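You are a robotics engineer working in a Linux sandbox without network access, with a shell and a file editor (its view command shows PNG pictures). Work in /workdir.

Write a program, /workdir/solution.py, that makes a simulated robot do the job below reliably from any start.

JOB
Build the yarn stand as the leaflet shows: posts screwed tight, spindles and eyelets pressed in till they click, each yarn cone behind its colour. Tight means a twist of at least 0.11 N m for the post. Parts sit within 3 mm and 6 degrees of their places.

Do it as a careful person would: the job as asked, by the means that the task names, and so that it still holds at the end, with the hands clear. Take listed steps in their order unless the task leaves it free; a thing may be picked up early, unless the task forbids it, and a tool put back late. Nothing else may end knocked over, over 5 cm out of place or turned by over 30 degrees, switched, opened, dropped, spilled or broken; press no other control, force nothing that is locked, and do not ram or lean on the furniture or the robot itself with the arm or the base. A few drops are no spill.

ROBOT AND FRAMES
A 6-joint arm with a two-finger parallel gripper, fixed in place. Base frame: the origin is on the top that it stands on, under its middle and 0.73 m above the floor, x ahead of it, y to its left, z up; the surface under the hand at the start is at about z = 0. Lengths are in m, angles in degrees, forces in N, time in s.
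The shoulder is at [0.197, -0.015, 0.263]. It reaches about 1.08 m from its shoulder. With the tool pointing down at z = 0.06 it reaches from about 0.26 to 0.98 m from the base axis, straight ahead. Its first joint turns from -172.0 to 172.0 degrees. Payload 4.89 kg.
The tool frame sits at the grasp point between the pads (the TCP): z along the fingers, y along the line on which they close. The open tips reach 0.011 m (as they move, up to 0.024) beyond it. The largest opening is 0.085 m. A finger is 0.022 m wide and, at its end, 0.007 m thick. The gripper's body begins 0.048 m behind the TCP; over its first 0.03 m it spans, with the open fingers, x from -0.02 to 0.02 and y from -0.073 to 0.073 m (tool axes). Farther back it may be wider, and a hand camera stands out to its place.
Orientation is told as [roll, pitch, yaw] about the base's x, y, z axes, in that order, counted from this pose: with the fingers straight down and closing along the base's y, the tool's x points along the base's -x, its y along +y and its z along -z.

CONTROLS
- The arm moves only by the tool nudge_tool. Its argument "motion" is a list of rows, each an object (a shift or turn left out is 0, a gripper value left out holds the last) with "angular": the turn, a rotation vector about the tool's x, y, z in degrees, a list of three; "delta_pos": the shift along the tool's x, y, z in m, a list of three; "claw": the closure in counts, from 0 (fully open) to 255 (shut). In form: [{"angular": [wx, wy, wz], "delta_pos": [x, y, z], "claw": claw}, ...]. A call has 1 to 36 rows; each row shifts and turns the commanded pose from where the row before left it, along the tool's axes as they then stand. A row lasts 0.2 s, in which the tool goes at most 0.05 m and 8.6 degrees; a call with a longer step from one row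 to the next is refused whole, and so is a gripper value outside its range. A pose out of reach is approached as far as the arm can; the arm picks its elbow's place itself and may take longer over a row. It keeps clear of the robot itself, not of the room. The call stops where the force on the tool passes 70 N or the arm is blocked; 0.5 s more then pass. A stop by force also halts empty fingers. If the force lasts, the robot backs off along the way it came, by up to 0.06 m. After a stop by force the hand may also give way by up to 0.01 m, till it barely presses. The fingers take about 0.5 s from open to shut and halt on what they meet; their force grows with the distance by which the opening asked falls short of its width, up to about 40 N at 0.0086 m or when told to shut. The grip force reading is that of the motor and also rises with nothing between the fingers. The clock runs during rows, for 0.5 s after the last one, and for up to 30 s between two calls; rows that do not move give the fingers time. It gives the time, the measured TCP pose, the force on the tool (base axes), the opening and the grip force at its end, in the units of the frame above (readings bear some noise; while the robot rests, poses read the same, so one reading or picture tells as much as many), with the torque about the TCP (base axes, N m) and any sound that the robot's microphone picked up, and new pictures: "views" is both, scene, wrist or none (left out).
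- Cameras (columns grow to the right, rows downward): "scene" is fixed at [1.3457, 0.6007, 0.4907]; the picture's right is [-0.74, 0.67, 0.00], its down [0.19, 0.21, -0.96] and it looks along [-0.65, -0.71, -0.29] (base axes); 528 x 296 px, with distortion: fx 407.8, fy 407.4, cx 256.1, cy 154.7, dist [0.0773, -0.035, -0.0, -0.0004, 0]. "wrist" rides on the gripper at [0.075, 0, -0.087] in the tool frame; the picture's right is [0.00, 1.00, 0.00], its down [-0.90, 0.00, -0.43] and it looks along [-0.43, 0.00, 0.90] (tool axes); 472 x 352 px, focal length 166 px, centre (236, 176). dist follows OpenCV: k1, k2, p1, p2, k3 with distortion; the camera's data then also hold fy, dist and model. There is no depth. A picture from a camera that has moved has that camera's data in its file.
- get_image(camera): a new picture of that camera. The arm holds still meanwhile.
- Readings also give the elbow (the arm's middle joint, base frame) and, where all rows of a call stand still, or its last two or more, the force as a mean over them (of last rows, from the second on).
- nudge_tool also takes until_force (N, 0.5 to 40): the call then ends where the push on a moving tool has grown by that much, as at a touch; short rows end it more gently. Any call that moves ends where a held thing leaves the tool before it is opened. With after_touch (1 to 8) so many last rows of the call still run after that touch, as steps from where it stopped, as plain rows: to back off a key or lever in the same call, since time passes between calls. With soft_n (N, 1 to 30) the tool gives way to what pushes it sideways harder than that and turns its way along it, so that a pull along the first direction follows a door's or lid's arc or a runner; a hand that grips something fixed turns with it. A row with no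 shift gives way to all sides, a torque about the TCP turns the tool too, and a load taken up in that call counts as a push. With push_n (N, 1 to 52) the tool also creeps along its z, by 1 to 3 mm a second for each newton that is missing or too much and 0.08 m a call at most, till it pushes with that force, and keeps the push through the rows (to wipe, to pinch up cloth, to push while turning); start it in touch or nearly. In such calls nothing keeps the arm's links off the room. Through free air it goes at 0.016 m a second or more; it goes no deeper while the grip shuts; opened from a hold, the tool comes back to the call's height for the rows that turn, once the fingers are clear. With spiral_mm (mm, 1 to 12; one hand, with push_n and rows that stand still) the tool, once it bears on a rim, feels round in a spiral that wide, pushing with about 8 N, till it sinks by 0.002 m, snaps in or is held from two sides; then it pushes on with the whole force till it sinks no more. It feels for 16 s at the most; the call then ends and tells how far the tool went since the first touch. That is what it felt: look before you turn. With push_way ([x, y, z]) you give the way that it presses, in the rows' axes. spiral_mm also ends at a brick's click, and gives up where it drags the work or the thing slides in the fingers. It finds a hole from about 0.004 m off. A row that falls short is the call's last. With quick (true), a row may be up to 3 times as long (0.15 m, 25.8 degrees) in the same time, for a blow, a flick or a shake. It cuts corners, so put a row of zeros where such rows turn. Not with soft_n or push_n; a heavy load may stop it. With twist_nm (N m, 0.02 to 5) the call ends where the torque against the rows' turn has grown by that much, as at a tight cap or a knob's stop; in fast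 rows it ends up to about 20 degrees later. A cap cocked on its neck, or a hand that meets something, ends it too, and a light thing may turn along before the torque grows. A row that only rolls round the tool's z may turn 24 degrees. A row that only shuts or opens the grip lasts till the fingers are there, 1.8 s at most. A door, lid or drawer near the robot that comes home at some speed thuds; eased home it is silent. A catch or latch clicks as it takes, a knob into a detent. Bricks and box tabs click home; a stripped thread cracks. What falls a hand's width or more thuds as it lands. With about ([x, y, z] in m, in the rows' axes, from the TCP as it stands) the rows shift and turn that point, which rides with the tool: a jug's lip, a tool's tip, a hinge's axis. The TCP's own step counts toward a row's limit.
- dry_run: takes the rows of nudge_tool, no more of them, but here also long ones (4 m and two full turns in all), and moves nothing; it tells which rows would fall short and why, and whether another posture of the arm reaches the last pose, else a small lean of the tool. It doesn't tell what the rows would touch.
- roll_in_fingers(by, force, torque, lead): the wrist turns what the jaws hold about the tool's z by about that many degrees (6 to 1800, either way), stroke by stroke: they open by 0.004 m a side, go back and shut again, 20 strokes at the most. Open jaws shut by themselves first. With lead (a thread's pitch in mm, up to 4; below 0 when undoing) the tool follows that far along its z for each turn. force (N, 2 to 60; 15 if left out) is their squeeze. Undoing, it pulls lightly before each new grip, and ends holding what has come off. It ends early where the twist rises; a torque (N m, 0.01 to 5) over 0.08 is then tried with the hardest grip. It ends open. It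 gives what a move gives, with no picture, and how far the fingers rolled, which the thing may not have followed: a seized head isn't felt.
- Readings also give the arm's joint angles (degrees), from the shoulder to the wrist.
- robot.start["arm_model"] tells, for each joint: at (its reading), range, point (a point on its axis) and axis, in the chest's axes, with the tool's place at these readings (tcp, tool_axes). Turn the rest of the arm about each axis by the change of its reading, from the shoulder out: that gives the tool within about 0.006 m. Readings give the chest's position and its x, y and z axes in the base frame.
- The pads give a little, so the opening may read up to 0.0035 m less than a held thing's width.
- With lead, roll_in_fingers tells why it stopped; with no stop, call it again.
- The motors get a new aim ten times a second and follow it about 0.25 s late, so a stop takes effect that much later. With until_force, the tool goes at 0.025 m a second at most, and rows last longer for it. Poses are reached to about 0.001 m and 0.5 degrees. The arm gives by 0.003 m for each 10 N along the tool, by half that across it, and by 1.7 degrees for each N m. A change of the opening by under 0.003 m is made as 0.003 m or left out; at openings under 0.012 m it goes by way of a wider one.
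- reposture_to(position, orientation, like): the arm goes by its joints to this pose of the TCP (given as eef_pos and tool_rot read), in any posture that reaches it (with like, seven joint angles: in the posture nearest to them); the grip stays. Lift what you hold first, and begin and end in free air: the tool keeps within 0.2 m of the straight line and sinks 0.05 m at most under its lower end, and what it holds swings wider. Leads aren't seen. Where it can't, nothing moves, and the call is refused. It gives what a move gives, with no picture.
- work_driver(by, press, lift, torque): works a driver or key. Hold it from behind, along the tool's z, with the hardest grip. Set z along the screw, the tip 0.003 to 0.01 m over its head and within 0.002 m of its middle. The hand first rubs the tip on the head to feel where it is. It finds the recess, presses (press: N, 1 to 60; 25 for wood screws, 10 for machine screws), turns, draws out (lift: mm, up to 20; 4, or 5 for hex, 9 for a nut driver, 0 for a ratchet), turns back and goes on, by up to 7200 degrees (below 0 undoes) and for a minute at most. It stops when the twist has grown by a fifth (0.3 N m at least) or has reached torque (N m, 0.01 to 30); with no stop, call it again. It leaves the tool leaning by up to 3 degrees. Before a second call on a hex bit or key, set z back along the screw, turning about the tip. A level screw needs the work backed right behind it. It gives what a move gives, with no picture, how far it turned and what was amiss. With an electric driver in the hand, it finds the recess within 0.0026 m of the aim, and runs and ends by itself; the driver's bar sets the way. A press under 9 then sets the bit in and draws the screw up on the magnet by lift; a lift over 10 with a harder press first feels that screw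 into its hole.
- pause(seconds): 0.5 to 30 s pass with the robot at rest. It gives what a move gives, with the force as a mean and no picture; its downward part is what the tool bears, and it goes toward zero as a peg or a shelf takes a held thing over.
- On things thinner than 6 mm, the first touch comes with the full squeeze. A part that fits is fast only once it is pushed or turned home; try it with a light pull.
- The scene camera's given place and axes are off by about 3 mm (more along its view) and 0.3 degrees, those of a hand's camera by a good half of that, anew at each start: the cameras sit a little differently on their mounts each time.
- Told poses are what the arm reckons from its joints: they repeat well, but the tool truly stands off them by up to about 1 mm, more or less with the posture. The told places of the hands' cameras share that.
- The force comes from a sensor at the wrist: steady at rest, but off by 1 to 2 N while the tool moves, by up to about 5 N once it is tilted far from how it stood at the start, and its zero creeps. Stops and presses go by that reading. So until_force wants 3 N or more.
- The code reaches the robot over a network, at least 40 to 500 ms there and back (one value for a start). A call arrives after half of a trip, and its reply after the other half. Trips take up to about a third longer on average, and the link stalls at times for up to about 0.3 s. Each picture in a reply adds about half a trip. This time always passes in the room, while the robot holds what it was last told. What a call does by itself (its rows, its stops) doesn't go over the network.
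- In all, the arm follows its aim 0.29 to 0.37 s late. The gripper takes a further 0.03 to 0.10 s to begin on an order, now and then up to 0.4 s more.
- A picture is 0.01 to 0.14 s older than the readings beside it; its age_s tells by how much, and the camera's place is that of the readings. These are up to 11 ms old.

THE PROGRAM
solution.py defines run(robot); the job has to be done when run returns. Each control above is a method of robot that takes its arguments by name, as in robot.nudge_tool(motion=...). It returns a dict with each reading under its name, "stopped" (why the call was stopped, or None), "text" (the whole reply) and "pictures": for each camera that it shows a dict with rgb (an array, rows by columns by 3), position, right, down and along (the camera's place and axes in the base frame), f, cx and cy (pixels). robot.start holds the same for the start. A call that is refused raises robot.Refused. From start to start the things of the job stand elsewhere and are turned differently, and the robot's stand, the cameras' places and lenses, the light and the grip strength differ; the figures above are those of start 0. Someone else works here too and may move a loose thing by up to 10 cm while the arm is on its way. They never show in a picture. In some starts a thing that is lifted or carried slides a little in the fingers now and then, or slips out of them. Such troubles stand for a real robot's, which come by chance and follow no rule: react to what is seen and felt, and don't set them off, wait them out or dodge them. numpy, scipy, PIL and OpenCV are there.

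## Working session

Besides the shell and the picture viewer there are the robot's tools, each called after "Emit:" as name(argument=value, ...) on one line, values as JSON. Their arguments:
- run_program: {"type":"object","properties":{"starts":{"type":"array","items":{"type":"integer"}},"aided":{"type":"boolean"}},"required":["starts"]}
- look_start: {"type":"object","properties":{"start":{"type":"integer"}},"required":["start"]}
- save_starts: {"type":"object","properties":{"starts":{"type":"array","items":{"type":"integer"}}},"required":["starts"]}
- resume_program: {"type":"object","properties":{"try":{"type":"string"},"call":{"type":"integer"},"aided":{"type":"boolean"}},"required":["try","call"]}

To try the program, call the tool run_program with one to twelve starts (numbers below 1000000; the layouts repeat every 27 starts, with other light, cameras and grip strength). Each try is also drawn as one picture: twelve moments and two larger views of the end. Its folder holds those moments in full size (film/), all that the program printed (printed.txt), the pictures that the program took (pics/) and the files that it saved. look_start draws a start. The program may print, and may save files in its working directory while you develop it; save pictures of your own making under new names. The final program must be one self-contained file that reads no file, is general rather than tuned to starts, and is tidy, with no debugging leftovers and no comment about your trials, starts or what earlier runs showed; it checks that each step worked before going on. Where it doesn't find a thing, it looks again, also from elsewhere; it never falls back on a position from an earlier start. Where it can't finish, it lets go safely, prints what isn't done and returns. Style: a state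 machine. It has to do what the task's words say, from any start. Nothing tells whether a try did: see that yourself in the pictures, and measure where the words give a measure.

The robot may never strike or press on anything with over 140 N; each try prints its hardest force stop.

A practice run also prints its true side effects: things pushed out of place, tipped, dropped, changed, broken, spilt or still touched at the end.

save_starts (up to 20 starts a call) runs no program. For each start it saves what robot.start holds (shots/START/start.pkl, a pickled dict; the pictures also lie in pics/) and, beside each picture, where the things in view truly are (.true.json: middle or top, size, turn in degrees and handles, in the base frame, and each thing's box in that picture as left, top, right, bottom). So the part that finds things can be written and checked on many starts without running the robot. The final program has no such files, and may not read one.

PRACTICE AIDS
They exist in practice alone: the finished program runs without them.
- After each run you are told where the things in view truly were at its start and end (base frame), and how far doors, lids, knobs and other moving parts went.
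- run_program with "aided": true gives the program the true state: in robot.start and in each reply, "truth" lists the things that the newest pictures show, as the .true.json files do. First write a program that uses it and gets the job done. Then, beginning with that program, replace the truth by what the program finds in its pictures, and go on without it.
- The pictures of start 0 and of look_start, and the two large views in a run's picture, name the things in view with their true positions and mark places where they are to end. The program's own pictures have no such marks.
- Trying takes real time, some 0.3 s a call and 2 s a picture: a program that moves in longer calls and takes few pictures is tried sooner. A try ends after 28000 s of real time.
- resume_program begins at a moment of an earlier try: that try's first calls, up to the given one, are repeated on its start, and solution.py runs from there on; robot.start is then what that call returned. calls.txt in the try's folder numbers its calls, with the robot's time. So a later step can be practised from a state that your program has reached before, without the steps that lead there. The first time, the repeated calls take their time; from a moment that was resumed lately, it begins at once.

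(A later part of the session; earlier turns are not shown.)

```bash
cd /workdir && cat dev/src/a_geometry.py dev/src/b_shapes.py dev/src/c_vision.py
```

```text
"""Builds the yarn stand: posts, spindles, cone holders, yarn cones, guide bar, eyelets.

Every part is found with the hand camera by fitting a model of its shape to the edges in the
pictures. A state machine takes the parts through find, grasp, carry, fit and check, in the
order of the leaflet. Lengths are in m, angles in degrees, forces in N.
"""
import pickle  # DBG
from dataclasses import dataclass
from enum import Enum, auto
from functools import cached_property, lru_cache

import cv2
import numpy as np
from scipy.spatial.transform import Rotation

X, Y, Z = np.eye(3)


# ---------------------------------------------------------------- geometry

def unit(v):
    v = np.asarray(v, float)
    return v / np.maximum(np.linalg.norm(v, axis=-1, keepdims=True), 1e-12)


def turn(axis, degrees):
    return Rotation.from_rotvec(np.asarray(axis, float) * degrees, degrees=True).as_matrix()


def swing(a, b):
    """The least rotation that takes direction a to direction b."""
    axis = np.cross(a, b)
    if np.linalg.norm(axis) < 1e-9:
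        axis = np.cross(a, [0.6, 0.8, 0.1])
    return turn(unit(axis), angle(a, b))


def angle(a, b):
    return float(np.degrees(np.arccos(np.clip(unit(a) @ unit(b), -1, 1))))


def wrap(degrees):
    return (degrees + 180) % 360 - 180


def ramp(x, zero, one):
    return np.clip((x - zero) / (one - zero), 0, 1)


class Pose:
    """A rigid placement; calling it maps points from its own frame to the outer one."""

    def __init__(self, p=(0, 0, 0), R=np.eye(3)):
        self.p, self.R = np.array(p, float), np.array(R, float)

    def __call__(self, points):
        return np.asarray(points, float) @ self.R.T + self.p

    def __matmul__(self, other):
        return Pose(self(other.p), self.R @ other.R)

    @property
    def axis(self):
        return self.R[:, 2]

    def inverse(self):
        return Pose(-self.p @ self.R, self.R.T)

    def local(self, points):
        return (np.asarray(points, float) - self.p) @ self.R

    def shifted(self, shift):
        return Pose(self.p + shift, self.R)

    def stepped(self, step):
        """Shifted by step[:3] and turned by step[3:] (radians), both along its own axes."""
        return self @ Pose(step[:3], Rotation.from_rotvec(step[3:]).as_matrix())

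    def step_to(self, other):
        return np.r_[self.local(other.p), Rotation.from_matrix(self.R.T @ other.R).as_rotvec()]


def box_distance(points, low, high):
    """Signed distance of points from an axis-aligned box."""
    d = np.maximum(np.asarray(low) - points, points - np.asarray(high))
    return np.linalg.norm(np.maximum(d, 0), axis=-1) + np.minimum(d.max(axis=-1), 0)


def box_blocks(points, eye, low, high):
    """Which points an axis-aligned box hides from the eye."""
    way = eye - points
    way = np.where(np.abs(way) < 1e-9, 1e-9, way)
    a, b = (np.asarray(low) - points) / way, (np.asarray(high) - points) / way
    enter, leave = np.minimum(a, b).max(axis=-1), np.maximum(a, b).min(axis=-1)
    return (enter < leave) & (leave > 0.004) & (enter < 1)


def circle(centre, radius, count):
    """Points and tangents of a level circle."""
    t = (np.arange(count) + 0.5) * 2 * np.pi / count
    out = np.stack([np.cos(t), np.sin(t), 0 * t], axis=1)
    return np.asarray(centre) + radius * out, np.cross(Z, out)


def line(a, b, spacing):
    """Points and tangents of a straight edge."""
    a, b = np.asarray(a, float), np.asarray(b, float)
    count = max(2, int(round(np.linalg.norm(b - a) / spacing)))
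    t = (np.arange(count)[:, None] + 0.5) / count
    return a + t * (b - a), np.tile(unit(b - a), (count, 1))


def rectangle(low, high, z, spacing, corner=0.0):
    (x0, y0), (x1, y1) = low[:2], high[:2]
    return ([line((x0 + corner, y, z), (x1 - corner, y, z), spacing) for y in (y0, y1)]
            + [line((x, y0 + corner, z), (x, y1 - corner, z), spacing) for x in (x0, x1)])


def joined(pieces):
    return tuple(np.concatenate(column) for column in zip(*pieces))


# ---------------------------------------------------------------- the parts of the kit

class Round:
    """A solid of revolution about z, with its foot at the origin."""

    def __init__(self, name, outline, rims, hidden_below=0.0):
        self.name = name
        self.radii, self.heights = np.array(outline, float).T
        self.radius, self.height = self.radii.max(), self.heights[-1]
        self.hidden_below = hidden_below
        self.rims = joined([circle((0, 0, h), r, int(np.clip(r * 2600, 12, 40))) for r, h in rims])
        levels = np.unique(np.r_[self.heights, np.arange(0, self.height, 0.012)])
        self.skin = np.concatenate([circle((0, 0, h), self.radius_at(h), 8)[0] for h in levels])

    def radius_at(self, h):
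        return np.interp(h, self.heights, self.radii)

    def distance(self, points):
        h = points[..., 2]
        side = np.hypot(points[..., 0], points[..., 1]) - self.radius_at(h)
        end = np.maximum(-h, h - self.height)
        outside = np.hypot(np.maximum(side, 0), np.maximum(end, 0))
        return outside + np.minimum(np.maximum(side, end), 0)

    def blocks(self, points, eye):
        way = unit(eye - points)
        nearest = np.sum((Z * self.height / 2 - points) * way, axis=1)
        reach = self.height / 2 + self.radius
        along = np.maximum(nearest[:, None] + np.linspace(-reach, reach, 48), 0.002)
        samples = points[:, None] + along[..., None] * way[:, None]
        return self.distance(samples).min(axis=1) < -0.0004

    def edges(self, eye):
        """Points and tangents of the rims and of the outline that show from the eye."""
        pieces = [self.rims]
        away, bearing = np.hypot(eye[0], eye[1]), np.arctan2(eye[1], eye[0])
        for r0, r1, h0, h1 in zip(self.radii, self.radii[1:], self.heights, self.heights[1:]):
            cosine = (r0 + (r1 - r0) / max(h1 - h0, 1e-6) * (eye[2] - h0)) / max(away, 1e-6)
            if h1 - h0 < 0.005 or h0 < self.hidden_below or abs(cosine) > 0.95:
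                continue
            for side in (bearing + np.arccos(cosine), bearing - np.arccos(cosine)):
                out = np.array([np.cos(side), np.sin(side), 0])
                spacing = max(0.003, self.height / 28)
                pieces.append(line(r0 * out + h0 * Z, r1 * out + h1 * Z, spacing))
        points, tangents = joined(pieces)
        shows = ~self.blocks(points, eye)
        return points[shows], tangents[shows]


class Board:
    """A flat box with marks on its top face, which lies at z = 0."""

    def __init__(self, name, low, high, marks=(), spacing=0.012):
        self.name, self.low, self.high = name, np.array(low), np.array(high)
        self.height = self.high[2] - self.low[2]
        self.top = joined(rectangle(low, high, 0, spacing) + list(marks))
        self.bottom = joined(rectangle(low, high, low[2], 1.5 * spacing))
        self.skin = np.concatenate([joined(rectangle(low, high, z, 0.015))[0] for z in (low[2], 0)])

    def distance(self, points):
        return box_distance(points, self.low, self.high)

    def blocks(self, points, eye):
        return box_blocks(points, eye, self.low + 0.0005, self.high - 0.0005)

    def edges(self, eye):
        shows = ~self.blocks(self.bottom[0], eye)
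        return joined([self.top, (self.bottom[0][shows], self.bottom[1][shows])])


POST_PLACES = (0.168, -0.168)                   # along the base and the bar, from their middle
CONE_PLACES = (0.105, 0.035, -0.035, -0.105)
LABEL_OFFSET = 0.050                            # from the row of holes to the colour labels
MAT_TOP, RACK_TOP, BASE_TOP = 0.008, 0.020, 0.030

BASE = Board(
    'base', (-0.1905, -0.043, -0.022), (0.1905, 0.067, 0),
    [circle((u, 0, 0), 0.004, 12) for u in CONE_PLACES]
    + [circle((u, 0, 0), 0.003, 10) for u in POST_PLACES]
    + [side for u in CONE_PLACES for side in rectangle(
        (u - 0.0305, LABEL_OFFSET - 0.012), (u + 0.0305, LABEL_OFFSET + 0.012), 0, 0.004, 0.003)],
    spacing=0.02)
BAR = Board(
    'guide bar', (-0.185, -0.015, -0.014), (0.185, 0.015, 0),
    [circle((u, 0, 0), 0.0063, 18) for u in CONE_PLACES]
    + [circle((u, 0, 0), 0.005, 14) for u in POST_PLACES], spacing=0.008)
POST = Round(
    'post', [(0.003, 0), (0.003, 0.0085), (0.0102, 0.0086), (0.0101, 0.1485), (0.0048, 0.1486),
             (0.0048, 0.1655), (0.0035, 0.1668)],
    [(0.0102, 0.0086), (0.010, 0.1483), (0.0048, 0.1488), (0.0035, 0.1668)], hidden_below=0.0086)
SPINDLE = Round(
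    'spindle', [(0.004, 0), (0.004, 0.0109), (0.0059, 0.011), (0.0059, 0.091), (0.0035, 0.094)],
    [(0.0059, 0.011), (0.0035, 0.094)], hidden_below=0.011)
HOLDER = Round(
    'cone holder', [(0.022, 0), (0.022, 0.008), (0.0133, 0.0081), (0.0099, 0.038)],
    [(0.022, 0.001), (0.022, 0.008), (0.0098, 0.038), (0.0066, 0.038)])
CONE = Round(
    'yarn cone', [(0.0265, 0), (0.0272, 0.0045), (0.0236, 0.0405), (0.0188, 0.077), (0.0101, 0.0771),
                  (0.0094, 0.0847)],
    [(0.0272, 0.0045), (0.0185, 0.077), (0.0094, 0.0847), (0.0078, 0.0847)])
EYELET = Round(
    'eyelet', [(0.006, 0), (0.006, 0.0099), (0.0107, 0.010), (0.0107, 0.018), (0.010, 0.019)],
    [(0.0107, 0.010), (0.0107, 0.0179), (0.0027, 0.019)], hidden_below=0.010)


# ---------------------------------------------------------------- the hand

FULL_OPENING = 0.0851
DOWN = np.diag([-1.0, 1.0, -1.0])
CAMERA_MOUNT = Pose((0.075, 0, -0.087), np.array([[0, 1, 0], [-0.9026, 0, -0.4305],
                                                  [-0.4305, 0, 0.9026]]).T)


def tip_reach(opening):
    """How far the fingertips lie beyond the TCP."""
    sine = opening / 0.110 - 0.115
    return 0.055 * np.sqrt(1 - sine ** 2) - 0.0305


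def hand_boxes(opening):
    """Boxes in the tool frame that cover the fingers and their links, the body and the camera."""
    tip, inner = tip_reach(opening), opening / 2
    boxes = [((-0.020, -0.040, -0.100), (0.020, 0.040, -0.048)),
             ((-0.038, -0.016, -0.290), (0.038, 0.016, -0.098)),
             ((-0.030, -0.030, -0.290), (0.030, 0.030, -0.098)),
             ((-0.016, -0.038, -0.290), (0.016, 0.038, -0.098)),
             ((-0.052, -0.018, -0.116), (-0.028, 0.018, -0.079)),
             ((0.030, -0.012, -0.126), (0.075, 0.012, -0.100)),
             ((0.068, -0.030, -0.116), (0.101, 0.030, -0.080))]
    for half, near, far, z0, z1 in ((0.011, inner, inner + 0.008, tip - 0.020, tip),
                                    (0.011, inner, inner + 0.013, tip - 0.040, tip - 0.020),
                                    (0.008, inner + 0.002, inner + 0.043, -0.055, tip - 0.040),
                                    (0.019, inner + 0.002, inner + 0.016, -0.055, tip - 0.049),
                                    (0.019, 0.010, 0.068 + 0.06 * opening, -0.095, -0.045)):
        boxes += [((-half, near, z0), (half, far, z1)), ((-half, -far, z0), (half, -near, z1))]
    return boxes


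def fingertips(opening):
    return np.array([(x, side * (opening / 2 + 0.004), tip_reach(opening))
                     for x in (-0.008, 0.008) for side in (-1, 1)])


def centred(grip, height):
    """A part's pose in the tool's frame, after the fingers have closed on it at that height."""
    hinge = grip @ Pose(height * Z)
    across = Y * np.sign(hinge.R[1, 1])
    axis = unit(hinge.axis * [1, 0, 1])
    hinge = Pose(hinge.p * [1, 0, 1], np.array([np.cross(across, axis), across, axis]).T)
    return hinge @ Pose(-height * Z)


# ---------------------------------------------------------------- pictures

OPPONENT = np.array([[0.33, 0.34, 0.33], [1.1, -1.1, 0], [0.45, 0.45, -0.9]], np.float32)


class Camera:
    """The hand camera, and how it truly sits against the place that is told for it."""

    def __init__(self):
        self.error = Pose()
        self.gains = None

    def balance(self, rgb):
        """Takes the colour cast out, as judged from the bright, plain parts of the first view."""
        if self.gains is None:
            pixels = rgb.reshape(-1, 3).astype(np.float32)
            top, low = pixels.max(axis=1), pixels.min(axis=1)
            plain = pixels[(low > 90) & (top < 245) & (top < 1.3 * low)]
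            grey = np.median(plain / plain.mean(axis=1, keepdims=True), axis=0) if len(plain) else 1
            self.gains = np.float32(1 / grey)
        return rgb.astype(np.float32) * self.gains


class View:
    """One picture of the hand camera."""

    def __init__(self, picture, opening, camera):
        self.camera, self.opening = camera, opening
        axes = np.array([picture['right'], picture['down'], picture['along']], float).T
        self.told = Pose(picture['position'], Rotation.from_matrix(axes).as_matrix())
        self.tool = self.told @ CAMERA_MOUNT.inverse()
        self.focal, self.centre = picture['f'], np.array([picture['cx'], picture['cy']]) - 0.5
        self.rgb = camera.balance(picture['rgb'])
        self.size = np.array(self.rgb.shape[1::-1])
        self.contrast = cv2.GaussianBlur(self.rgb, (0, 0), 0.6) @ OPPONENT.T
        self.free = self.free_of_hand()

    @property
    def pose(self):
        return self.told @ self.camera.error

    def project(self, points, pose=None):
        q = (pose or self.pose).local(points)
        return self.focal * q[..., :2] / np.maximum(q[..., 2:], 1e-3) + self.centre

    def free_of_hand(self):
        mask = np.ones(self.rgb.shape[:2], np.uint8)
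        eye = CAMERA_MOUNT @ self.camera.error
        for low, high in hand_boxes(self.opening):
            if high[2] > -0.050:
                corners = np.array(np.meshgrid(*zip(low, high))).reshape(3, -1).T
                outline = cv2.convexHull(np.round(self.project(corners, eye)).astype(np.int32))
                cv2.fillConvexPoly(mask, outline, 0)
        mask[[0, 1, -2, -1], :] = mask[:, [0, 1, -2, -1]] = 0
        return cv2.erode(mask, np.ones((3, 3), np.uint8)).astype(np.float32)

    @staticmethod
    def sample(image, pixels):
        """Values of an image at pixels of any array shape; zero outside."""
        flat = np.clip(pixels.reshape(-1, 2), -9, 9999).astype(np.float32)
        rows = np.pad(flat, ((0, 1024 - len(flat) % 1024), (0, 0))).reshape(-1, 1024, 2)
        values = cv2.remap(image, rows, None, cv2.INTER_LINEAR)
        depth = image.shape[2:]
        return values.reshape((-1,) + depth)[:len(flat)].reshape(pixels.shape[:-1] + depth)

    def sees(self, points):
        return self.sample(self.free, self.project(points)) > 0.5

    @cached_property
    def colours(self):
        return colour_classes(cv2.GaussianBlur(self.rgb, (0, 0), 0.6))

    @cached_property
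    def gradients(self):
        """The products xx, xy and yy of the relative contrast gradient at each pixel."""
        level = cv2.GaussianBlur(self.contrast[..., 0], (0, 0), 2)[..., None] + 40
        gy, gx = (2 * g / level for g in np.gradient(self.contrast, axis=(0, 1)))
        products = np.stack([(gx * gx).sum(-1), (gx * gy).sum(-1), (gy * gy).sum(-1)], axis=-1)
        return cv2.GaussianBlur(products, (0, 0), 0.6)

    def edge_strength(self, points, tangents):
        """How clearly an edge runs through each point along its tangent, and whether it is seen."""
        pixels = self.project(points)
        tx, ty = np.moveaxis(unit(self.project(points + 1e-3 * tangents) - pixels), -1, 0)
        xx, xy, yy = np.moveaxis(self.sample(self.gradients, pixels), -1, 0)
        along = np.maximum(xx * tx * tx + 2 * xy * tx * ty + yy * ty * ty, 0)
        across = np.maximum(xx + yy - along, 0)
        seen = self.sample(self.free, pixels)
        return seen * ramp(np.sqrt(across) - np.sqrt(along), 0.01, 0.16), seen


def colour_classes(rgb):
    """For each pixel, how much it looks like the kit's materials, from 0 to 1."""
    r, g, b = np.moveaxis(np.log(rgb + 6), -1, 0)
    warm, deep = r - g, g - b
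    return {
        'green': ramp(warm, -0.12, -0.30) * ramp(deep, -0.02, 0.06),
        'wood': ramp(warm, 0.16, 0.28) * ramp(warm, 1.05, 0.85) * ramp(deep - warm, 0.2, 0.0)
        * ramp(deep, -0.04, 0.06),
        'tan': ramp(warm, 0.01, 0.06) * ramp(deep - warm, -0.03, 0.03) * ramp(deep, 0.05, 0.12)
        * ramp(deep, 0.85, 0.62),
        'white': ramp(np.hypot(warm, deep), 0.26, 0.14) * ramp(rgb.mean(axis=-1), 70, 120),
    }


def yarn_colour(views, points):
    """The name of the colour that the views show at these points."""
    pixels = np.concatenate([v.sample(v.rgb, v.project(points))[v.sees(points)] for v in views])
    if not len(pixels):
        return ''
    r, g, b = np.median(pixels, axis=0) + 6
    if max(r / g, g / b) > 1.5:
        return 'red' if r / g > g / b else 'yellow'
    return 'white' if g > 92 else 'black'


# ---------------------------------------------------------------- fitting shapes to edges

class EdgeMatch:
    """The edges that a view shows near those of a shape at a pose."""

    def __init__(self, view, shape, pose, others, reach):
        self.view = view
        eye = view.pose.p
        self.points, tangents = shape.edges(pose.local(eye))
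        world = pose(self.points)
        shows = view.sees(world)
        for other, other_pose in others:
            shows[shows] = ~other.blocks(other_pose.local(world[shows]), other_pose.local(eye))
        self.points, world = self.points[shows], world[shows]
        pixels = view.project(world)
        along = unit(view.project(world + 1e-4 * tangents[shows] @ pose.R.T) - pixels)
        self.normals = along[:, ::-1] * [1, -1]

        offsets = np.arange(-reach - 1, reach + 1.01, 0.5)
        across = pixels[:, None] + offsets[:, None] * self.normals[:, None]
        profile = sum(view.sample(view.contrast, across + s * along[:, None]) for s in (-1, 0, 1)) / 3
        level = profile[..., 0].mean(axis=1, keepdims=True) + 40
        slope = np.linalg.norm(profile[:, 2:] - profile[:, :-2], axis=-1) / level
        offsets = offsets[1:-1]
        left, middle, right = slope[:, :-2], slope[:, 1:-1], slope[:, 2:]
        peaks = np.where((middle >= left) & (middle > right), np.sqrt(middle), 0)
        best = np.argmax(peaks * np.exp(-0.5 * (offsets[1:-1] / (0.8 * reach)) ** 2), axis=1)
        pick = np.arange(len(best)), best
        bend = np.minimum(left[pick] - 2 * middle[pick] + right[pick], -1e-6)
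        self.offsets = offsets[best + 1] + np.clip(0.25 * (left[pick] - right[pick]) / bend, -0.3, 0.3)
        self.weights = ramp(peaks[pick] ** 2, 0.015, 0.07)
        self.targets = pixels + self.offsets[:, None] * self.normals

    def misses(self, pose, camera_error=None):
        """Distances in pixels between the shape's edges at that pose and the matched ones."""
        eye = self.view.told @ (camera_error or self.view.camera.error)
        return np.sum((self.view.project(pose(self.points), eye) - self.targets) * self.normals, axis=1)


def robust_step(misses, weights, start, spread, scale):
    """Minimises the robust sum of misses(x) with a Gaussian prior of that spread about zero."""
    x = np.array(start, float)
    free = np.flatnonzero(spread > 0)
    probe = 1e-5 * np.eye(len(x))[free]
    error = misses(x)
    slopes = np.stack([(misses(x + d) - error) / 1e-5 for d in probe], axis=1) * spread[free]
    change = np.zeros(len(free))
    for _ in range(5):
        w = weights * np.maximum(1 - ((error + slopes @ change) / scale) ** 2, 0) ** 2
        change = np.linalg.solve(slopes.T @ (w[:, None] * slopes) + np.eye(len(free)),
                                 -slopes.T @ (w * error) - x[free] / spread[free])
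    x[free] += change * spread[free]
    return x


def agreement(matches):
    """The share of the visible model edges that lie on an edge in the pictures."""
    hits = np.concatenate([m.weights * ramp(np.abs(m.offsets), 1.2, 0.4) for m in matches])
    return float(hits.sum() / (len(hits) + 8))


def fit(views, shape, prior, spread, others=(), reaches=(4, 3, 2, 1.5, 1.5), pivot=0.0, start=None):
    """Moves a shape onto the edges in the views. Gives its pose and the agreement, 0 to 1.

    spread tells how far it may be from the prior: along its x, y, z, and about them in degrees,
    turning about the point at the height pivot. others are shapes and poses that may hide it.
    """
    spread = np.r_[spread[:3], np.radians(spread[3:])]
    hinge, back = prior @ Pose(pivot * Z), Pose(-pivot * Z)
    x = np.zeros(6) if start is None else np.r_[start[:3], np.radians(start[3:])]
    for reach in reaches:
        matches = [EdgeMatch(v, shape, hinge.stepped(x) @ back, others, reach) for v in views]
        x = robust_step(lambda y: np.concatenate([m.misses(hinge.stepped(y) @ back) for m in matches]),
                        np.concatenate([m.weights for m in matches]), x, spread, 0.9 * reach)
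    pose = hinge.stepped(x) @ back
    return pose, agreement([EdgeMatch(v, shape, pose, others, 1.5) for v in views])


def calibrate(camera, views, base):
    """Finds the camera's mounting error together with the base's pose, from views all round it."""
    spread = np.r_[[0.003] * 3, np.radians([0.3] * 3), 0.01, 0.01, 0.0005, np.radians([0.1, 0.1, 3])]
    x = np.r_[Pose().step_to(camera.error), np.zeros(6)]
    for reach in (5, 4, 3, 2, 1.5, 1.5, 1.2):
        matches = [EdgeMatch(v, BASE, base.stepped(x[6:]), (), reach) for v in views]
        x = robust_step(
            lambda y: np.concatenate([m.misses(base.stepped(y[6:]), Pose().stepped(y[:6]))
                                      for m in matches]),
            np.concatenate([m.weights for m in matches]), x, spread, 0.9 * reach)
        camera.error = Pose().stepped(x[:6])
    base = base.stepped(x[6:])
    return base, agreement([EdgeMatch(v, BASE, base, (), 1.5) for v in views])
```

```bash
cd /workdir && cat dev/src/d_search.py dev/src/e_arm.py dev/src/f_plan.py
```

```text
# ---------------------------------------------------------------- searching the pictures

def level_grid(centre, half, cell):
    steps = np.arange(-half, half, cell)
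    x, y = np.meshgrid(centre[0] + steps, centre[1] + steps)
    return np.stack([x, y, np.zeros_like(x)], axis=-1)


def from_above(views, colour, grid, z):
    """A colour class as it lies on a level plane, averaged over the views, and where it is seen."""
    total = count = 0
    for view in views:
        pixels = view.project(grid + z * Z)
        seen = view.sample(view.free, pixels)
        total, count = total + seen * view.sample(view.colours[colour], pixels), count + seen
    return total / np.maximum(count, 1e-3), count > 0.5


def find_boards(views, shape, z, centre, half, taken=None):
    """Rough level poses at which a wooden board of this shape shows, the likeliest first."""
    cell = 0.004
    grid = level_grid(centre, half, cell)
    wood, seen = from_above(views, 'wood', grid, z)
    if taken is not None:
        wood *= BASE.distance(taken.local(grid + taken.p[2] * Z)) > 0.004
    wood = np.float32(np.where(seen, wood, 0.25))
    patch = level_grid((cell / 2, cell / 2), 55.5 * cell, cell) - [cell / 2, cell / 2, 0]
    patch -= patch[55, 55]
    best, heading = np.full(wood.shape, -1.0), np.zeros(wood.shape)
    for yaw in np.arange(0, 360 if shape is BASE else 180, 2.0):
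        local = patch @ turn(Z, yaw)
        off = shape.distance(local - Z * shape.height / 2)
        inside, around = off < 0, (off > 0.006) & (off < 0.024)
        labels = (np.abs(local[..., 1] - LABEL_OFFSET) < 0.011) & (np.abs(local[..., 0]) < 0.135)
        kernel = inside / inside.sum() - around / around.sum()
        if shape is BASE:
            kernel = kernel - 0.5 * labels / labels.sum()
        score = cv2.filter2D(wood, -1, np.float32(kernel), borderType=cv2.BORDER_CONSTANT)
        heading[score > best] = yaw
        best = np.maximum(best, score)
    return [Pose(grid[i] + z * Z, turn(Z, heading[i])) for i in summits(best, 0.35, 15, 3)]


def summits(score, least, apart, count):
    """Indices of the highest peaks of a score map."""
    score, found = score.copy(), []
    while len(found) < count and score.max() > least:
        i, j = np.unravel_index(np.argmax(score), score.shape)
        found.append((i, j))
        score[max(i - apart, 0):i + apart + 1, max(j - apart, 0):j + apart + 1] = least
    return found




def colour_share(views, colour, points):
    """How much the points (in the last but one axis) look like a colour class, over all views."""
    total = count = 0
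    for view in views:
        pixels = view.project(points)
        seen = view.sample(view.free, pixels)
        total = total + (seen * view.sample(view.colours[colour], pixels)).sum(axis=-1)
        count = count + seen.sum(axis=-1)
    return total / np.maximum(count, 1)


def outline_score(views, shape, feet):
    """How well the views show the outline of a round shape standing at each of these feet."""
    total, count = np.zeros(len(feet)), np.zeros(len(feet))
    for view in views:
        eye = view.pose.p - feet
        rings = np.round(np.hypot(eye[:, 0], eye[:, 1]) / (0.15 * eye[0, 2]))
        in_sight = view.sees(feet + shape.height / 2 * Z) & (rings < 12)
        for ring in np.unique(rings[in_sight]):
            pick = np.flatnonzero(in_sight & (rings == ring))
            points, tangents = shape.edges(eye[0, 2] * np.array([0.15 * ring + 0.001, 0, 1]))
            every = len(points) // 40 + 1
            toward = unit(eye[pick] * [1, 1, 0])
            axes = np.stack([toward, np.cross(Z, toward), np.tile(Z, (len(pick), 1))], axis=1)
            strength, seen = view.edge_strength(feet[pick, None] + points[::every] @ axes,
                                                tangents[::every] @ axes)
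            total[pick] += strength.mean(axis=1)
            count[pick] += seen.mean(axis=1)
    return total / (count + 0.3)


def colour_hint(views, shape, feet):
    """How well the colours at and round these places suit a standing part of this shape."""
    return np.prod([ramp(colour_share(views, colour, feet[:, None] + points), zero, one)
                    for colour, points, zero, one in CUES[shape]], axis=0)


def find_standing(views, shape, centre, half):
    """Poses at which parts of this shape stand, each with its agreement, the likeliest first."""
    cell = 0.002 if shape.radius < 0.015 else 0.003
    grid = level_grid(centre, half, cell) + FOOT_HEIGHT[shape] * Z
    feet = grid.reshape(-1, 3)
    score = colour_hint(views, shape, feet)
    likely = score > max(0.1, np.sort(score)[-min(len(score), 12000)])
    score[~likely] = 0
    if likely.any():
        score[likely] = np.sqrt(score[likely]) * outline_score(views, shape, feet[likely])
    peaks = summits(score.reshape(grid.shape[:2]), 0.12, int(max(0.006, 0.6 * shape.radius) / cell), 20)
    found = [fit_resting(views, shape, Pose(grid[i])) for i in peaks]
    found.sort(key=lambda f: -f[1])
    distinct = []
    for pose, quality in found:
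        if all(np.linalg.norm(pose.p - other.p) > 1.6 * shape.radius + 0.008 for other, _ in distinct):
            distinct.append((pose, quality))
    return distinct


def fit_resting(views, shape, pose, others=()):
    """Fits a loose part. The bar and the holders may lie aslant on the edge of the mat."""
    if shape not in ASLANT:
        return fit(views, shape, pose, (0.003, 0.003, 0.0003, 0, 0, 0), others, (4, 3, 2, 1.5))
    spread, pivot, starts = ASLANT[shape]
    best = fit(views, shape, pose, spread, others, pivot=pivot)
    for start in starts:
        if 0.25 < best[1] < 0.75:
            best = max(best, fit(views, shape, pose, spread, others, pivot=pivot, start=start),
                       key=lambda f: f[1])
    if angle(best[0].axis, Z) < 10:
        level = Pose(best[0].p, swing(best[0].axis, Z) @ best[0].R)
        level = fit(views, shape, level, spread[:3] + (0, 0, spread[5]), others, (2, 1.5, 1.5))
        if level[1] > best[1] - 0.04:
            return level
    return best


def fit_in_hand(view, shape, grip, tips):
    """Fits a held part: as it was held, or as having slid or swung in the fingers."""
    prior, pivot, yaw = view.tool @ grip, tips + 0.008, 0.4 * (shape is BAR)
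    kept = fit([view], shape, prior, (0.0006, 0.0003, 0.0008, 0.15, 0.5, yaw), (), (3, 2, 1.5, 1.5), pivot)
    starts = [(x, 0, z, 0, pitch, 0) for x, z, pitch in (
        (0, 0, 0), (0, -0.006, 0), (0, 0.004, 0), (0.004, 0, 0), (-0.004, 0, 0), (0, 0, 6), (0, 0, -6))]
    slid = max((fit([view], shape, prior, (0.004, 0.0004, 0.006, 0.2, 6, yaw), (), (6, 4, 3, 2, 1.5, 1.5),
                    pivot, start) for start in starts), key=lambda f: f[1])
    print('   in hand kept %.2f slid %.2f' % (kept[1], slid[1]), prior.step_to(slid[0]) * [1000, 1000, 1000, 57.3, 57.3, 57.3])  # DBG
    return slid if slid[1] > kept[1] + 0.08 else kept


# For each such shape: the spread of its fit, the pivot, and other steps to start from.
ASLANT = {
    BAR: ((0.01, 0.004, 0.004, 8, 2, 2), -0.007,
          [(0, 0, 0, 18, 0, 0), (0, 0, 0, -18, 0, 0), (0.012, 0, 0, 0, 0, 0), (-0.012, 0, 0, 0, 0, 0)]),
    HOLDER: ((0.004, 0.004, 0.004, 8, 8, 0), 0.012,
             [(0, 0, 0, *turn(Z, heading) @ (17 * X)) for heading in range(0, 360, 60)]),
}
FOOT_HEIGHT = {POST: 0.0114, SPINDLE: 0.010, HOLDER: 0.004, CONE: 0.0084, EYELET: 0.0102}

# For each shape: a colour, points from its foot, and the shares of it that count as no and as yes.
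CUES = {
    POST: [('tan', np.outer([0.03, 0.08, 0.13], Z), 0.4, 0.8)],
    SPINDLE: [('tan', circle(0.01 * Z, 0.010, 4)[0], 0.2, 0.5),
              ('tan', np.outer([0.03, 0.06, 0.09], Z), 0.9, 0.5)],
    HOLDER: [('green', np.outer([0.005, 0.02], Z), 0.3, 0.7)],
    CONE: [('tan', circle(0.085 * Z, 0.009, 4)[0], 0.02, 0.25)],
    EYELET: [('tan', circle(0.01 * Z, 0.015, 4)[0], 0.05, 0.3),
             ('white', circle(0.019 * Z, 0.007, 4)[0], 0.3, 0.7)],
}


# ---------------------------------------------------------------- the arm

SHOULDER = np.array([0.06, 0, 0.263])
SHORTEST_SPAN, LONGEST_SPAN = 0.15, 0.803       # from the shoulder to the forearm's end
ROLL_LIMIT = 166                                # of the last joint
GIVE = 0.0003                                   # of the arm along the tool, for each newton


def posture(tool):
    """The first and the last joint angle, and the arm's span, at a tool pose."""
    wrist = tool.p - 0.242 * tool.axis - SHOULDER
    first = np.arctan2(wrist[1], wrist[0]) - np.arcsin(min(0.134 / np.hypot(*wrist[:2]), 1))
    side = np.array([-np.sin(first), np.cos(first), 0])
    out, ahead = unit(np.cross(tool.axis, side)), -tool.R[:, 0]
    last = np.arctan2(np.cross(out, ahead) @ tool.axis, out @ ahead)
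    return np.degrees(first), np.degrees(last), np.linalg.norm(wrist - 0.1 * out - 0.127 * side)


def reachable(tool):
    _, last, span = posture(tool)
    return abs(last) < ROLL_LIMIT and SHORTEST_SPAN < span < LONGEST_SPAN


def within_reach(tool):
    """The pose, moved towards or away from the robot as far as it takes to be reached."""
    outward = unit((tool.p - SHOULDER) * [1, 1, 0])
    for _ in range(80):
        span = posture(tool)[2]
        if SHORTEST_SPAN < span < LONGEST_SPAN:
            break
        tool = tool.shifted(outward * (0.005 if span <= SHORTEST_SPAN else -0.005))
    return tool


def pointing(position, yaw, axis=-Z):
    return Pose(position, swing(-Z, axis) @ turn(Z, yaw) @ DOWN)


def yaw_of(tool):
    ahead = swing(tool.axis, -Z) @ -tool.R[:, 0]
    return np.degrees(np.arctan2(ahead[1], ahead[0]))


def between(a, b, stride=0.045, twist=8.0):
    """Poses on the way from a to b, turning the way round that the last joint allows."""
    (first_a, last_a, _), (first_b, last_b, _) = posture(a), posture(b)
    spin = wrap(first_b - first_a) - (last_b - last_a)
    spin += wrap(yaw_of(b) - yaw_of(a) - spin)
    count = int(max(np.linalg.norm(b.p - a.p) / stride,
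                    (abs(spin) + 1.3 * angle(a.axis, b.axis)) / twist)) + 1
    return [pointing(a.p + t * (b.p - a.p), yaw_of(a) + t * spin, unit(a.axis + t * (b.axis - a.axis)))
            for t in np.arange(1, count + 1) / count]


def rows_through(poses):
    steps = [a.step_to(b) for a, b in zip(poses, poses[1:])]
    return [{'delta_pos': s[:3].round(6).tolist(), 'angular': np.degrees(s[3:]).round(4).tolist()}
            for s in steps]


class Arm:
    """Moves the arm, and keeps its readings and the pose that it is commanded to (the aim)."""

    def __init__(self, robot):
        self.robot, self.camera, self.sounds = robot, Camera(), []
        self.read(robot.start)
        self.aim = self.pose
        self.shots = 0  # DBG

    def read(self, reply):
        attitude = Rotation.from_euler('xyz', reply['tool_rot'], degrees=True).as_matrix()
        self.pose = Pose(reply['eef_pos'], attitude @ DOWN)
        self.force = np.array(reply.get('mean force', reply['wrist_force']))
        self.torque = np.array(reply['ft_torque'])
        self.opening, self.roll = reply['opening'], reply['joint angles'][-1]
        self.stopped = reply['stopped']
        if reply.get('heard'):
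            self.sounds.append(str(reply['heard']))
        self.time, self.squeeze = reply['time'], reply['grasp_force']  # DBG
        if reply.get('heard') or (self.stopped and 'asked' not in self.stopped): print('   !', self.time, reply.get('heard'), self.stopped)  # DBG

    def look(self):
        reply = self.robot.get_image(camera='wrist')
        view = View(reply['pictures']['wrist'], self.opening, self.camera)
        self.shots += 1  # DBG
        view.number, view.truth = self.shots, reply.get('truth')  # DBG
        return view

    def follow(self, poses, opening=None, **options):
        """Runs through the poses, one row each. Tells whether it got to the end."""
        for first in range(0, len(poses), 36):
            part = poses[first:first + 36]
            rows = rows_through([self.aim] + part)
            if opening is not None:
                rows[0]['claw'] = self.claw(opening)
            self.read(self.robot.nudge_tool(motion=rows, **options))
            if self.stopped:
                self.aim = self.pose
                return False
            self.aim = part[-1]
        return True

    def move(self, goal, stride=0.045, **options):
        return self.follow(between(self.aim, goal, stride), **options)

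    def feel(self, shift, force, stride=0.005):
        """Shifts the tool until it meets that force. Tells whether it met something."""
        start = self.aim
        if self.move(start.shifted(shift), stride, until_force=force):
            return False
        if 'force on the tool changed' in self.stopped:
            way = unit(shift)
            self.aim = start.shifted(way * ((self.pose.p - start.p) @ way))
        return True

    def ease_aim(self, share=0.3):
        """In free air: draws the aim towards the measured pose, so that it can't drift away."""
        step = self.aim.step_to(self.pose)
        self.aim = self.pose if np.linalg.norm(step[:3]) > 0.004 else self.aim.stepped(share * step)

    def rest(self):
        self.read(self.robot.pause(seconds=0.5))

    def grip(self, opening):
        self.read(self.robot.nudge_tool(motion=[{'claw': self.claw(opening)}]))

    @staticmethod
    def claw(opening):
        return int(np.clip(round(255 * (1 - opening / FULL_OPENING)), 0, 255))

    def can_follow(self, waypoints):
        poses = [self.aim]
        for goal in waypoints:
            poses += between(poses[-1], goal, 0.15, 45)
        try:
            reply = self.robot.dry_run(motion=rows_through(poses[:37]))
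        except self.robot.Refused as refusal:
            print('   dry run refused', refusal)  # DBG
            return True
        if reply.get('would fall short'): print('   dry run', reply['text'][:300])  # DBG
        return not reply.get('would fall short')


# ---------------------------------------------------------------- keeping clear

TRAVEL_FLOOR = 0.125        # nothing that travels hangs lower, so it clears all but the posts


def sheet(corner, side_a, side_b, spacing=0.015):
    """Points all over a parallelogram."""
    a, b = (np.linspace(0, 1, int(np.linalg.norm(s) / spacing) + 2) for s in (side_a, side_b))
    return (corner + a[:, None, None] * side_a + b[:, None] * side_b).reshape(-1, 3)


ROBOT_PLATE = np.concatenate([sheet((-0.05, -0.215, z), 0.2 * X, 0.3 * Y) for z in (0.07, 0.085, 0.1)])
LEAFLET_ZONE = sheet((-0.215, -0.158, -BASE_TOP), 0.43 * X, np.array([0, -0.17, 0.28]))


@lru_cache(maxsize=64)
def hand_solid(opening):
    lows, highs = np.array(hand_boxes(opening)).transpose(1, 0, 2)
    pick = np.array(np.meshgrid([0, 1], [0, 1], [0, 1])).reshape(3, -1).T
    return lows, highs, (lows[:, None] + pick * (highs - lows)[:, None]).reshape(-1, 3)


class Load:
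    """What moves with the tool: the hand at some opening, and a part at its place in the hand."""

    def __init__(self, opening, shape=None, grip=None):
        self.lows, self.highs, self.corners = hand_solid(round(opening, 3))
        self.shape, self.grip = shape, grip
        if shape is not None:
            self.corners = np.concatenate([self.corners, grip(shape.skin)])

    def lowest(self, tool):
        return tool(self.corners)[:, 2].min()

    def clearance(self, tool, obstacles):
        local = tool.local(obstacles)
        near = local[(np.hypot(local[:, 0], local[:, 1]) < 0.15) & (local[:, 2] < 0.07)]
        gap = box_distance(near[:, None], self.lows, self.highs).min(initial=0.04)
        if self.shape is not None:
            gap = min(gap, self.shape.distance(self.grip.local(local)).min(initial=0.04))
        return gap

    def clearance_along(self, a, b, obstacles):
        return min(self.clearance(pose, obstacles) for pose in between(a, b, 0.02, 12))


def plan_route(start, goal, load, obstacles):
    """Waypoints up, across and down to the goal, as low as is well clear of the obstacles."""
    ends = min(load.clearance(start, obstacles), load.clearance(goal, obstacles))
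    best, best_margin = None, -1
    for floor in np.arange(TRAVEL_FLOOR, 0.3, 0.02):
        up, over = (within_reach(pose.shifted(max(floor - load.lowest(pose), 0) * Z))
                    for pose in (start, goal))
        legs = min(load.clearance_along(start, up, obstacles), load.clearance_along(goal, over, obstacles))
        across = min(load.clearance(up, obstacles), load.clearance_along(up, over, obstacles))
        margin = min(across - 0.025, legs - min(ends - 0.003, 0.010))
        if margin > best_margin:
            best, best_margin = [up, over, goal], margin
        if margin >= 0:
            break
    if best_margin < 0: print('   route margin %.3f' % best_margin)  # DBG
    return best


# ---------------------------------------------------------------- how each part is handled

@dataclass(frozen=True)
class Handling:
    tips: float         # height of the fingertips in the part's own frame
    width: float        # the opening when it is held
    squeeze: float      # the opening that is asked for to hold it
    seat: float         # height of its origin over the base's top when it is built in
    entry: float        # height over the seat at which it would land on the rim
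    inside: float       # height over the seat below which it has surely entered
    shallow: bool = False       # the fingertips come close to the surface that it rests on


HANDLING = {
    POST: Handling(0.115, 0.020, 0, -0.009, 0.009, 0.0068),
    SPINDLE: Handling(0.048, 0.012, 0, -0.012, 0.012, 0.0065),
    HOLDER: Handling(0.018, 0.023, 0.015, 0, 0.082, 0.070),
    CONE: Handling(0.0545, 0.0405, 0.036, 0.0085, 0.0735, 0.060),
    BAR: Handling(-0.0115, 0.030, 0, 0.154, 0.018, 0.011, shallow=True),
    EYELET: Handling(0.0118, 0.022, 0, 0.144, 0.010, 0.0055, shallow=True),
}


@dataclass
class Grasp:
    part: Pose          # the part, its y along the line on which the fingers close
    tool: Pose          # in the part's frame
    opening: float      # on the way in
    value: float = 0.0

    @property
    def pose(self):
        return self.part @ self.tool


def spins(shape):
    """The turns about its own axis that leave a part as it was."""
    return [Pose(R=turn(Z, a)) for a in range(0, 360, 180 if shape is BAR else 10)]


def merit(tool, way_out, load, obstacles, roll):
    """How good a tool pose is, mainly as the room round it and along its way out."""
    if not (reachable(tool) and reachable(tool.shifted(0.04 * way_out))):
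        return -1.0
    room = min(load.clearance(tool.shifted(d * way_out), obstacles) for d in (0, 0.025, 0.05, 0.09))
    return min(room, 0.02) + 0.1 * room - 1.5e-5 * abs(posture(tool)[1] - roll)


def plan_grasps(thing, obstacles, roll):
    """Ways to take a part, the best first."""
    how = HANDLING[thing.shape]
    obstacles = obstacles[np.linalg.norm(obstacles[:, :2] - thing.pose.p[:2], axis=1) < 0.25]
    options = [(0.0003 * abs(tilt) + 0.06 * abs(along) + (0.009 - spare), tilt, along, spare)
               for tilt in (0, 7, -7, 14, -14, 21, -21, 28, -28, 35, -35) for spare in (0.009, 0.0045)
               for along in ((0, 0.02, -0.02, 0.05, -0.05) if thing.shape is BAR else (0,))]
    grasps = []
    for cost, tilt, along, spare in sorted(options):
        if grasps and max(g.value for g in grasps) > 0.02 - cost:
            break
        R = turn(Y, tilt) @ DOWN
        tips = np.array([along, 0, how.tips + how.shallow * 0.011 * abs(np.sin(np.radians(tilt)))])
        tool, opening = Pose(tips - tip_reach(how.width) * R[:, 2], R), how.width + 2 * spare + 0.002
        load = Load(opening)
        for spin in spins(thing.shape):
            grasp = Grasp(thing.pose @ spin, tool, opening)
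            sunk = 0.002 - load.lowest(grasp.pose)
            if sunk < 0.006:
                grasp.tool = tool.shifted(-max(sunk, 0) * tool.axis)
                grasp.value = merit(grasp.pose, grasp.part.axis, load, obstacles, roll) - cost
                grasps.append(grasp)
    return sorted((g for g in grasps if g.value > -0.5), key=lambda g: -g.value)


def plan_placing(seat, shape, grip, opening, obstacles, roll):
    """The turn of a held part about its seat's axis that leaves the hand the most room."""
    load, entry = Load(opening), HANDLING[shape].entry
    obstacles = obstacles[np.linalg.norm(obstacles[:, :2] - seat.p[:2], axis=1) < 0.25]

    def value(spin):
        tool = seat @ spin @ grip.inverse()
        return merit(tool, Z, load, obstacles, roll) - (not reachable(tool.shifted((entry + 0.02) * Z)))

    best = max(spins(shape), key=value)
    print('   placing value %.4f' % value(best))  # DBG
    return best
```

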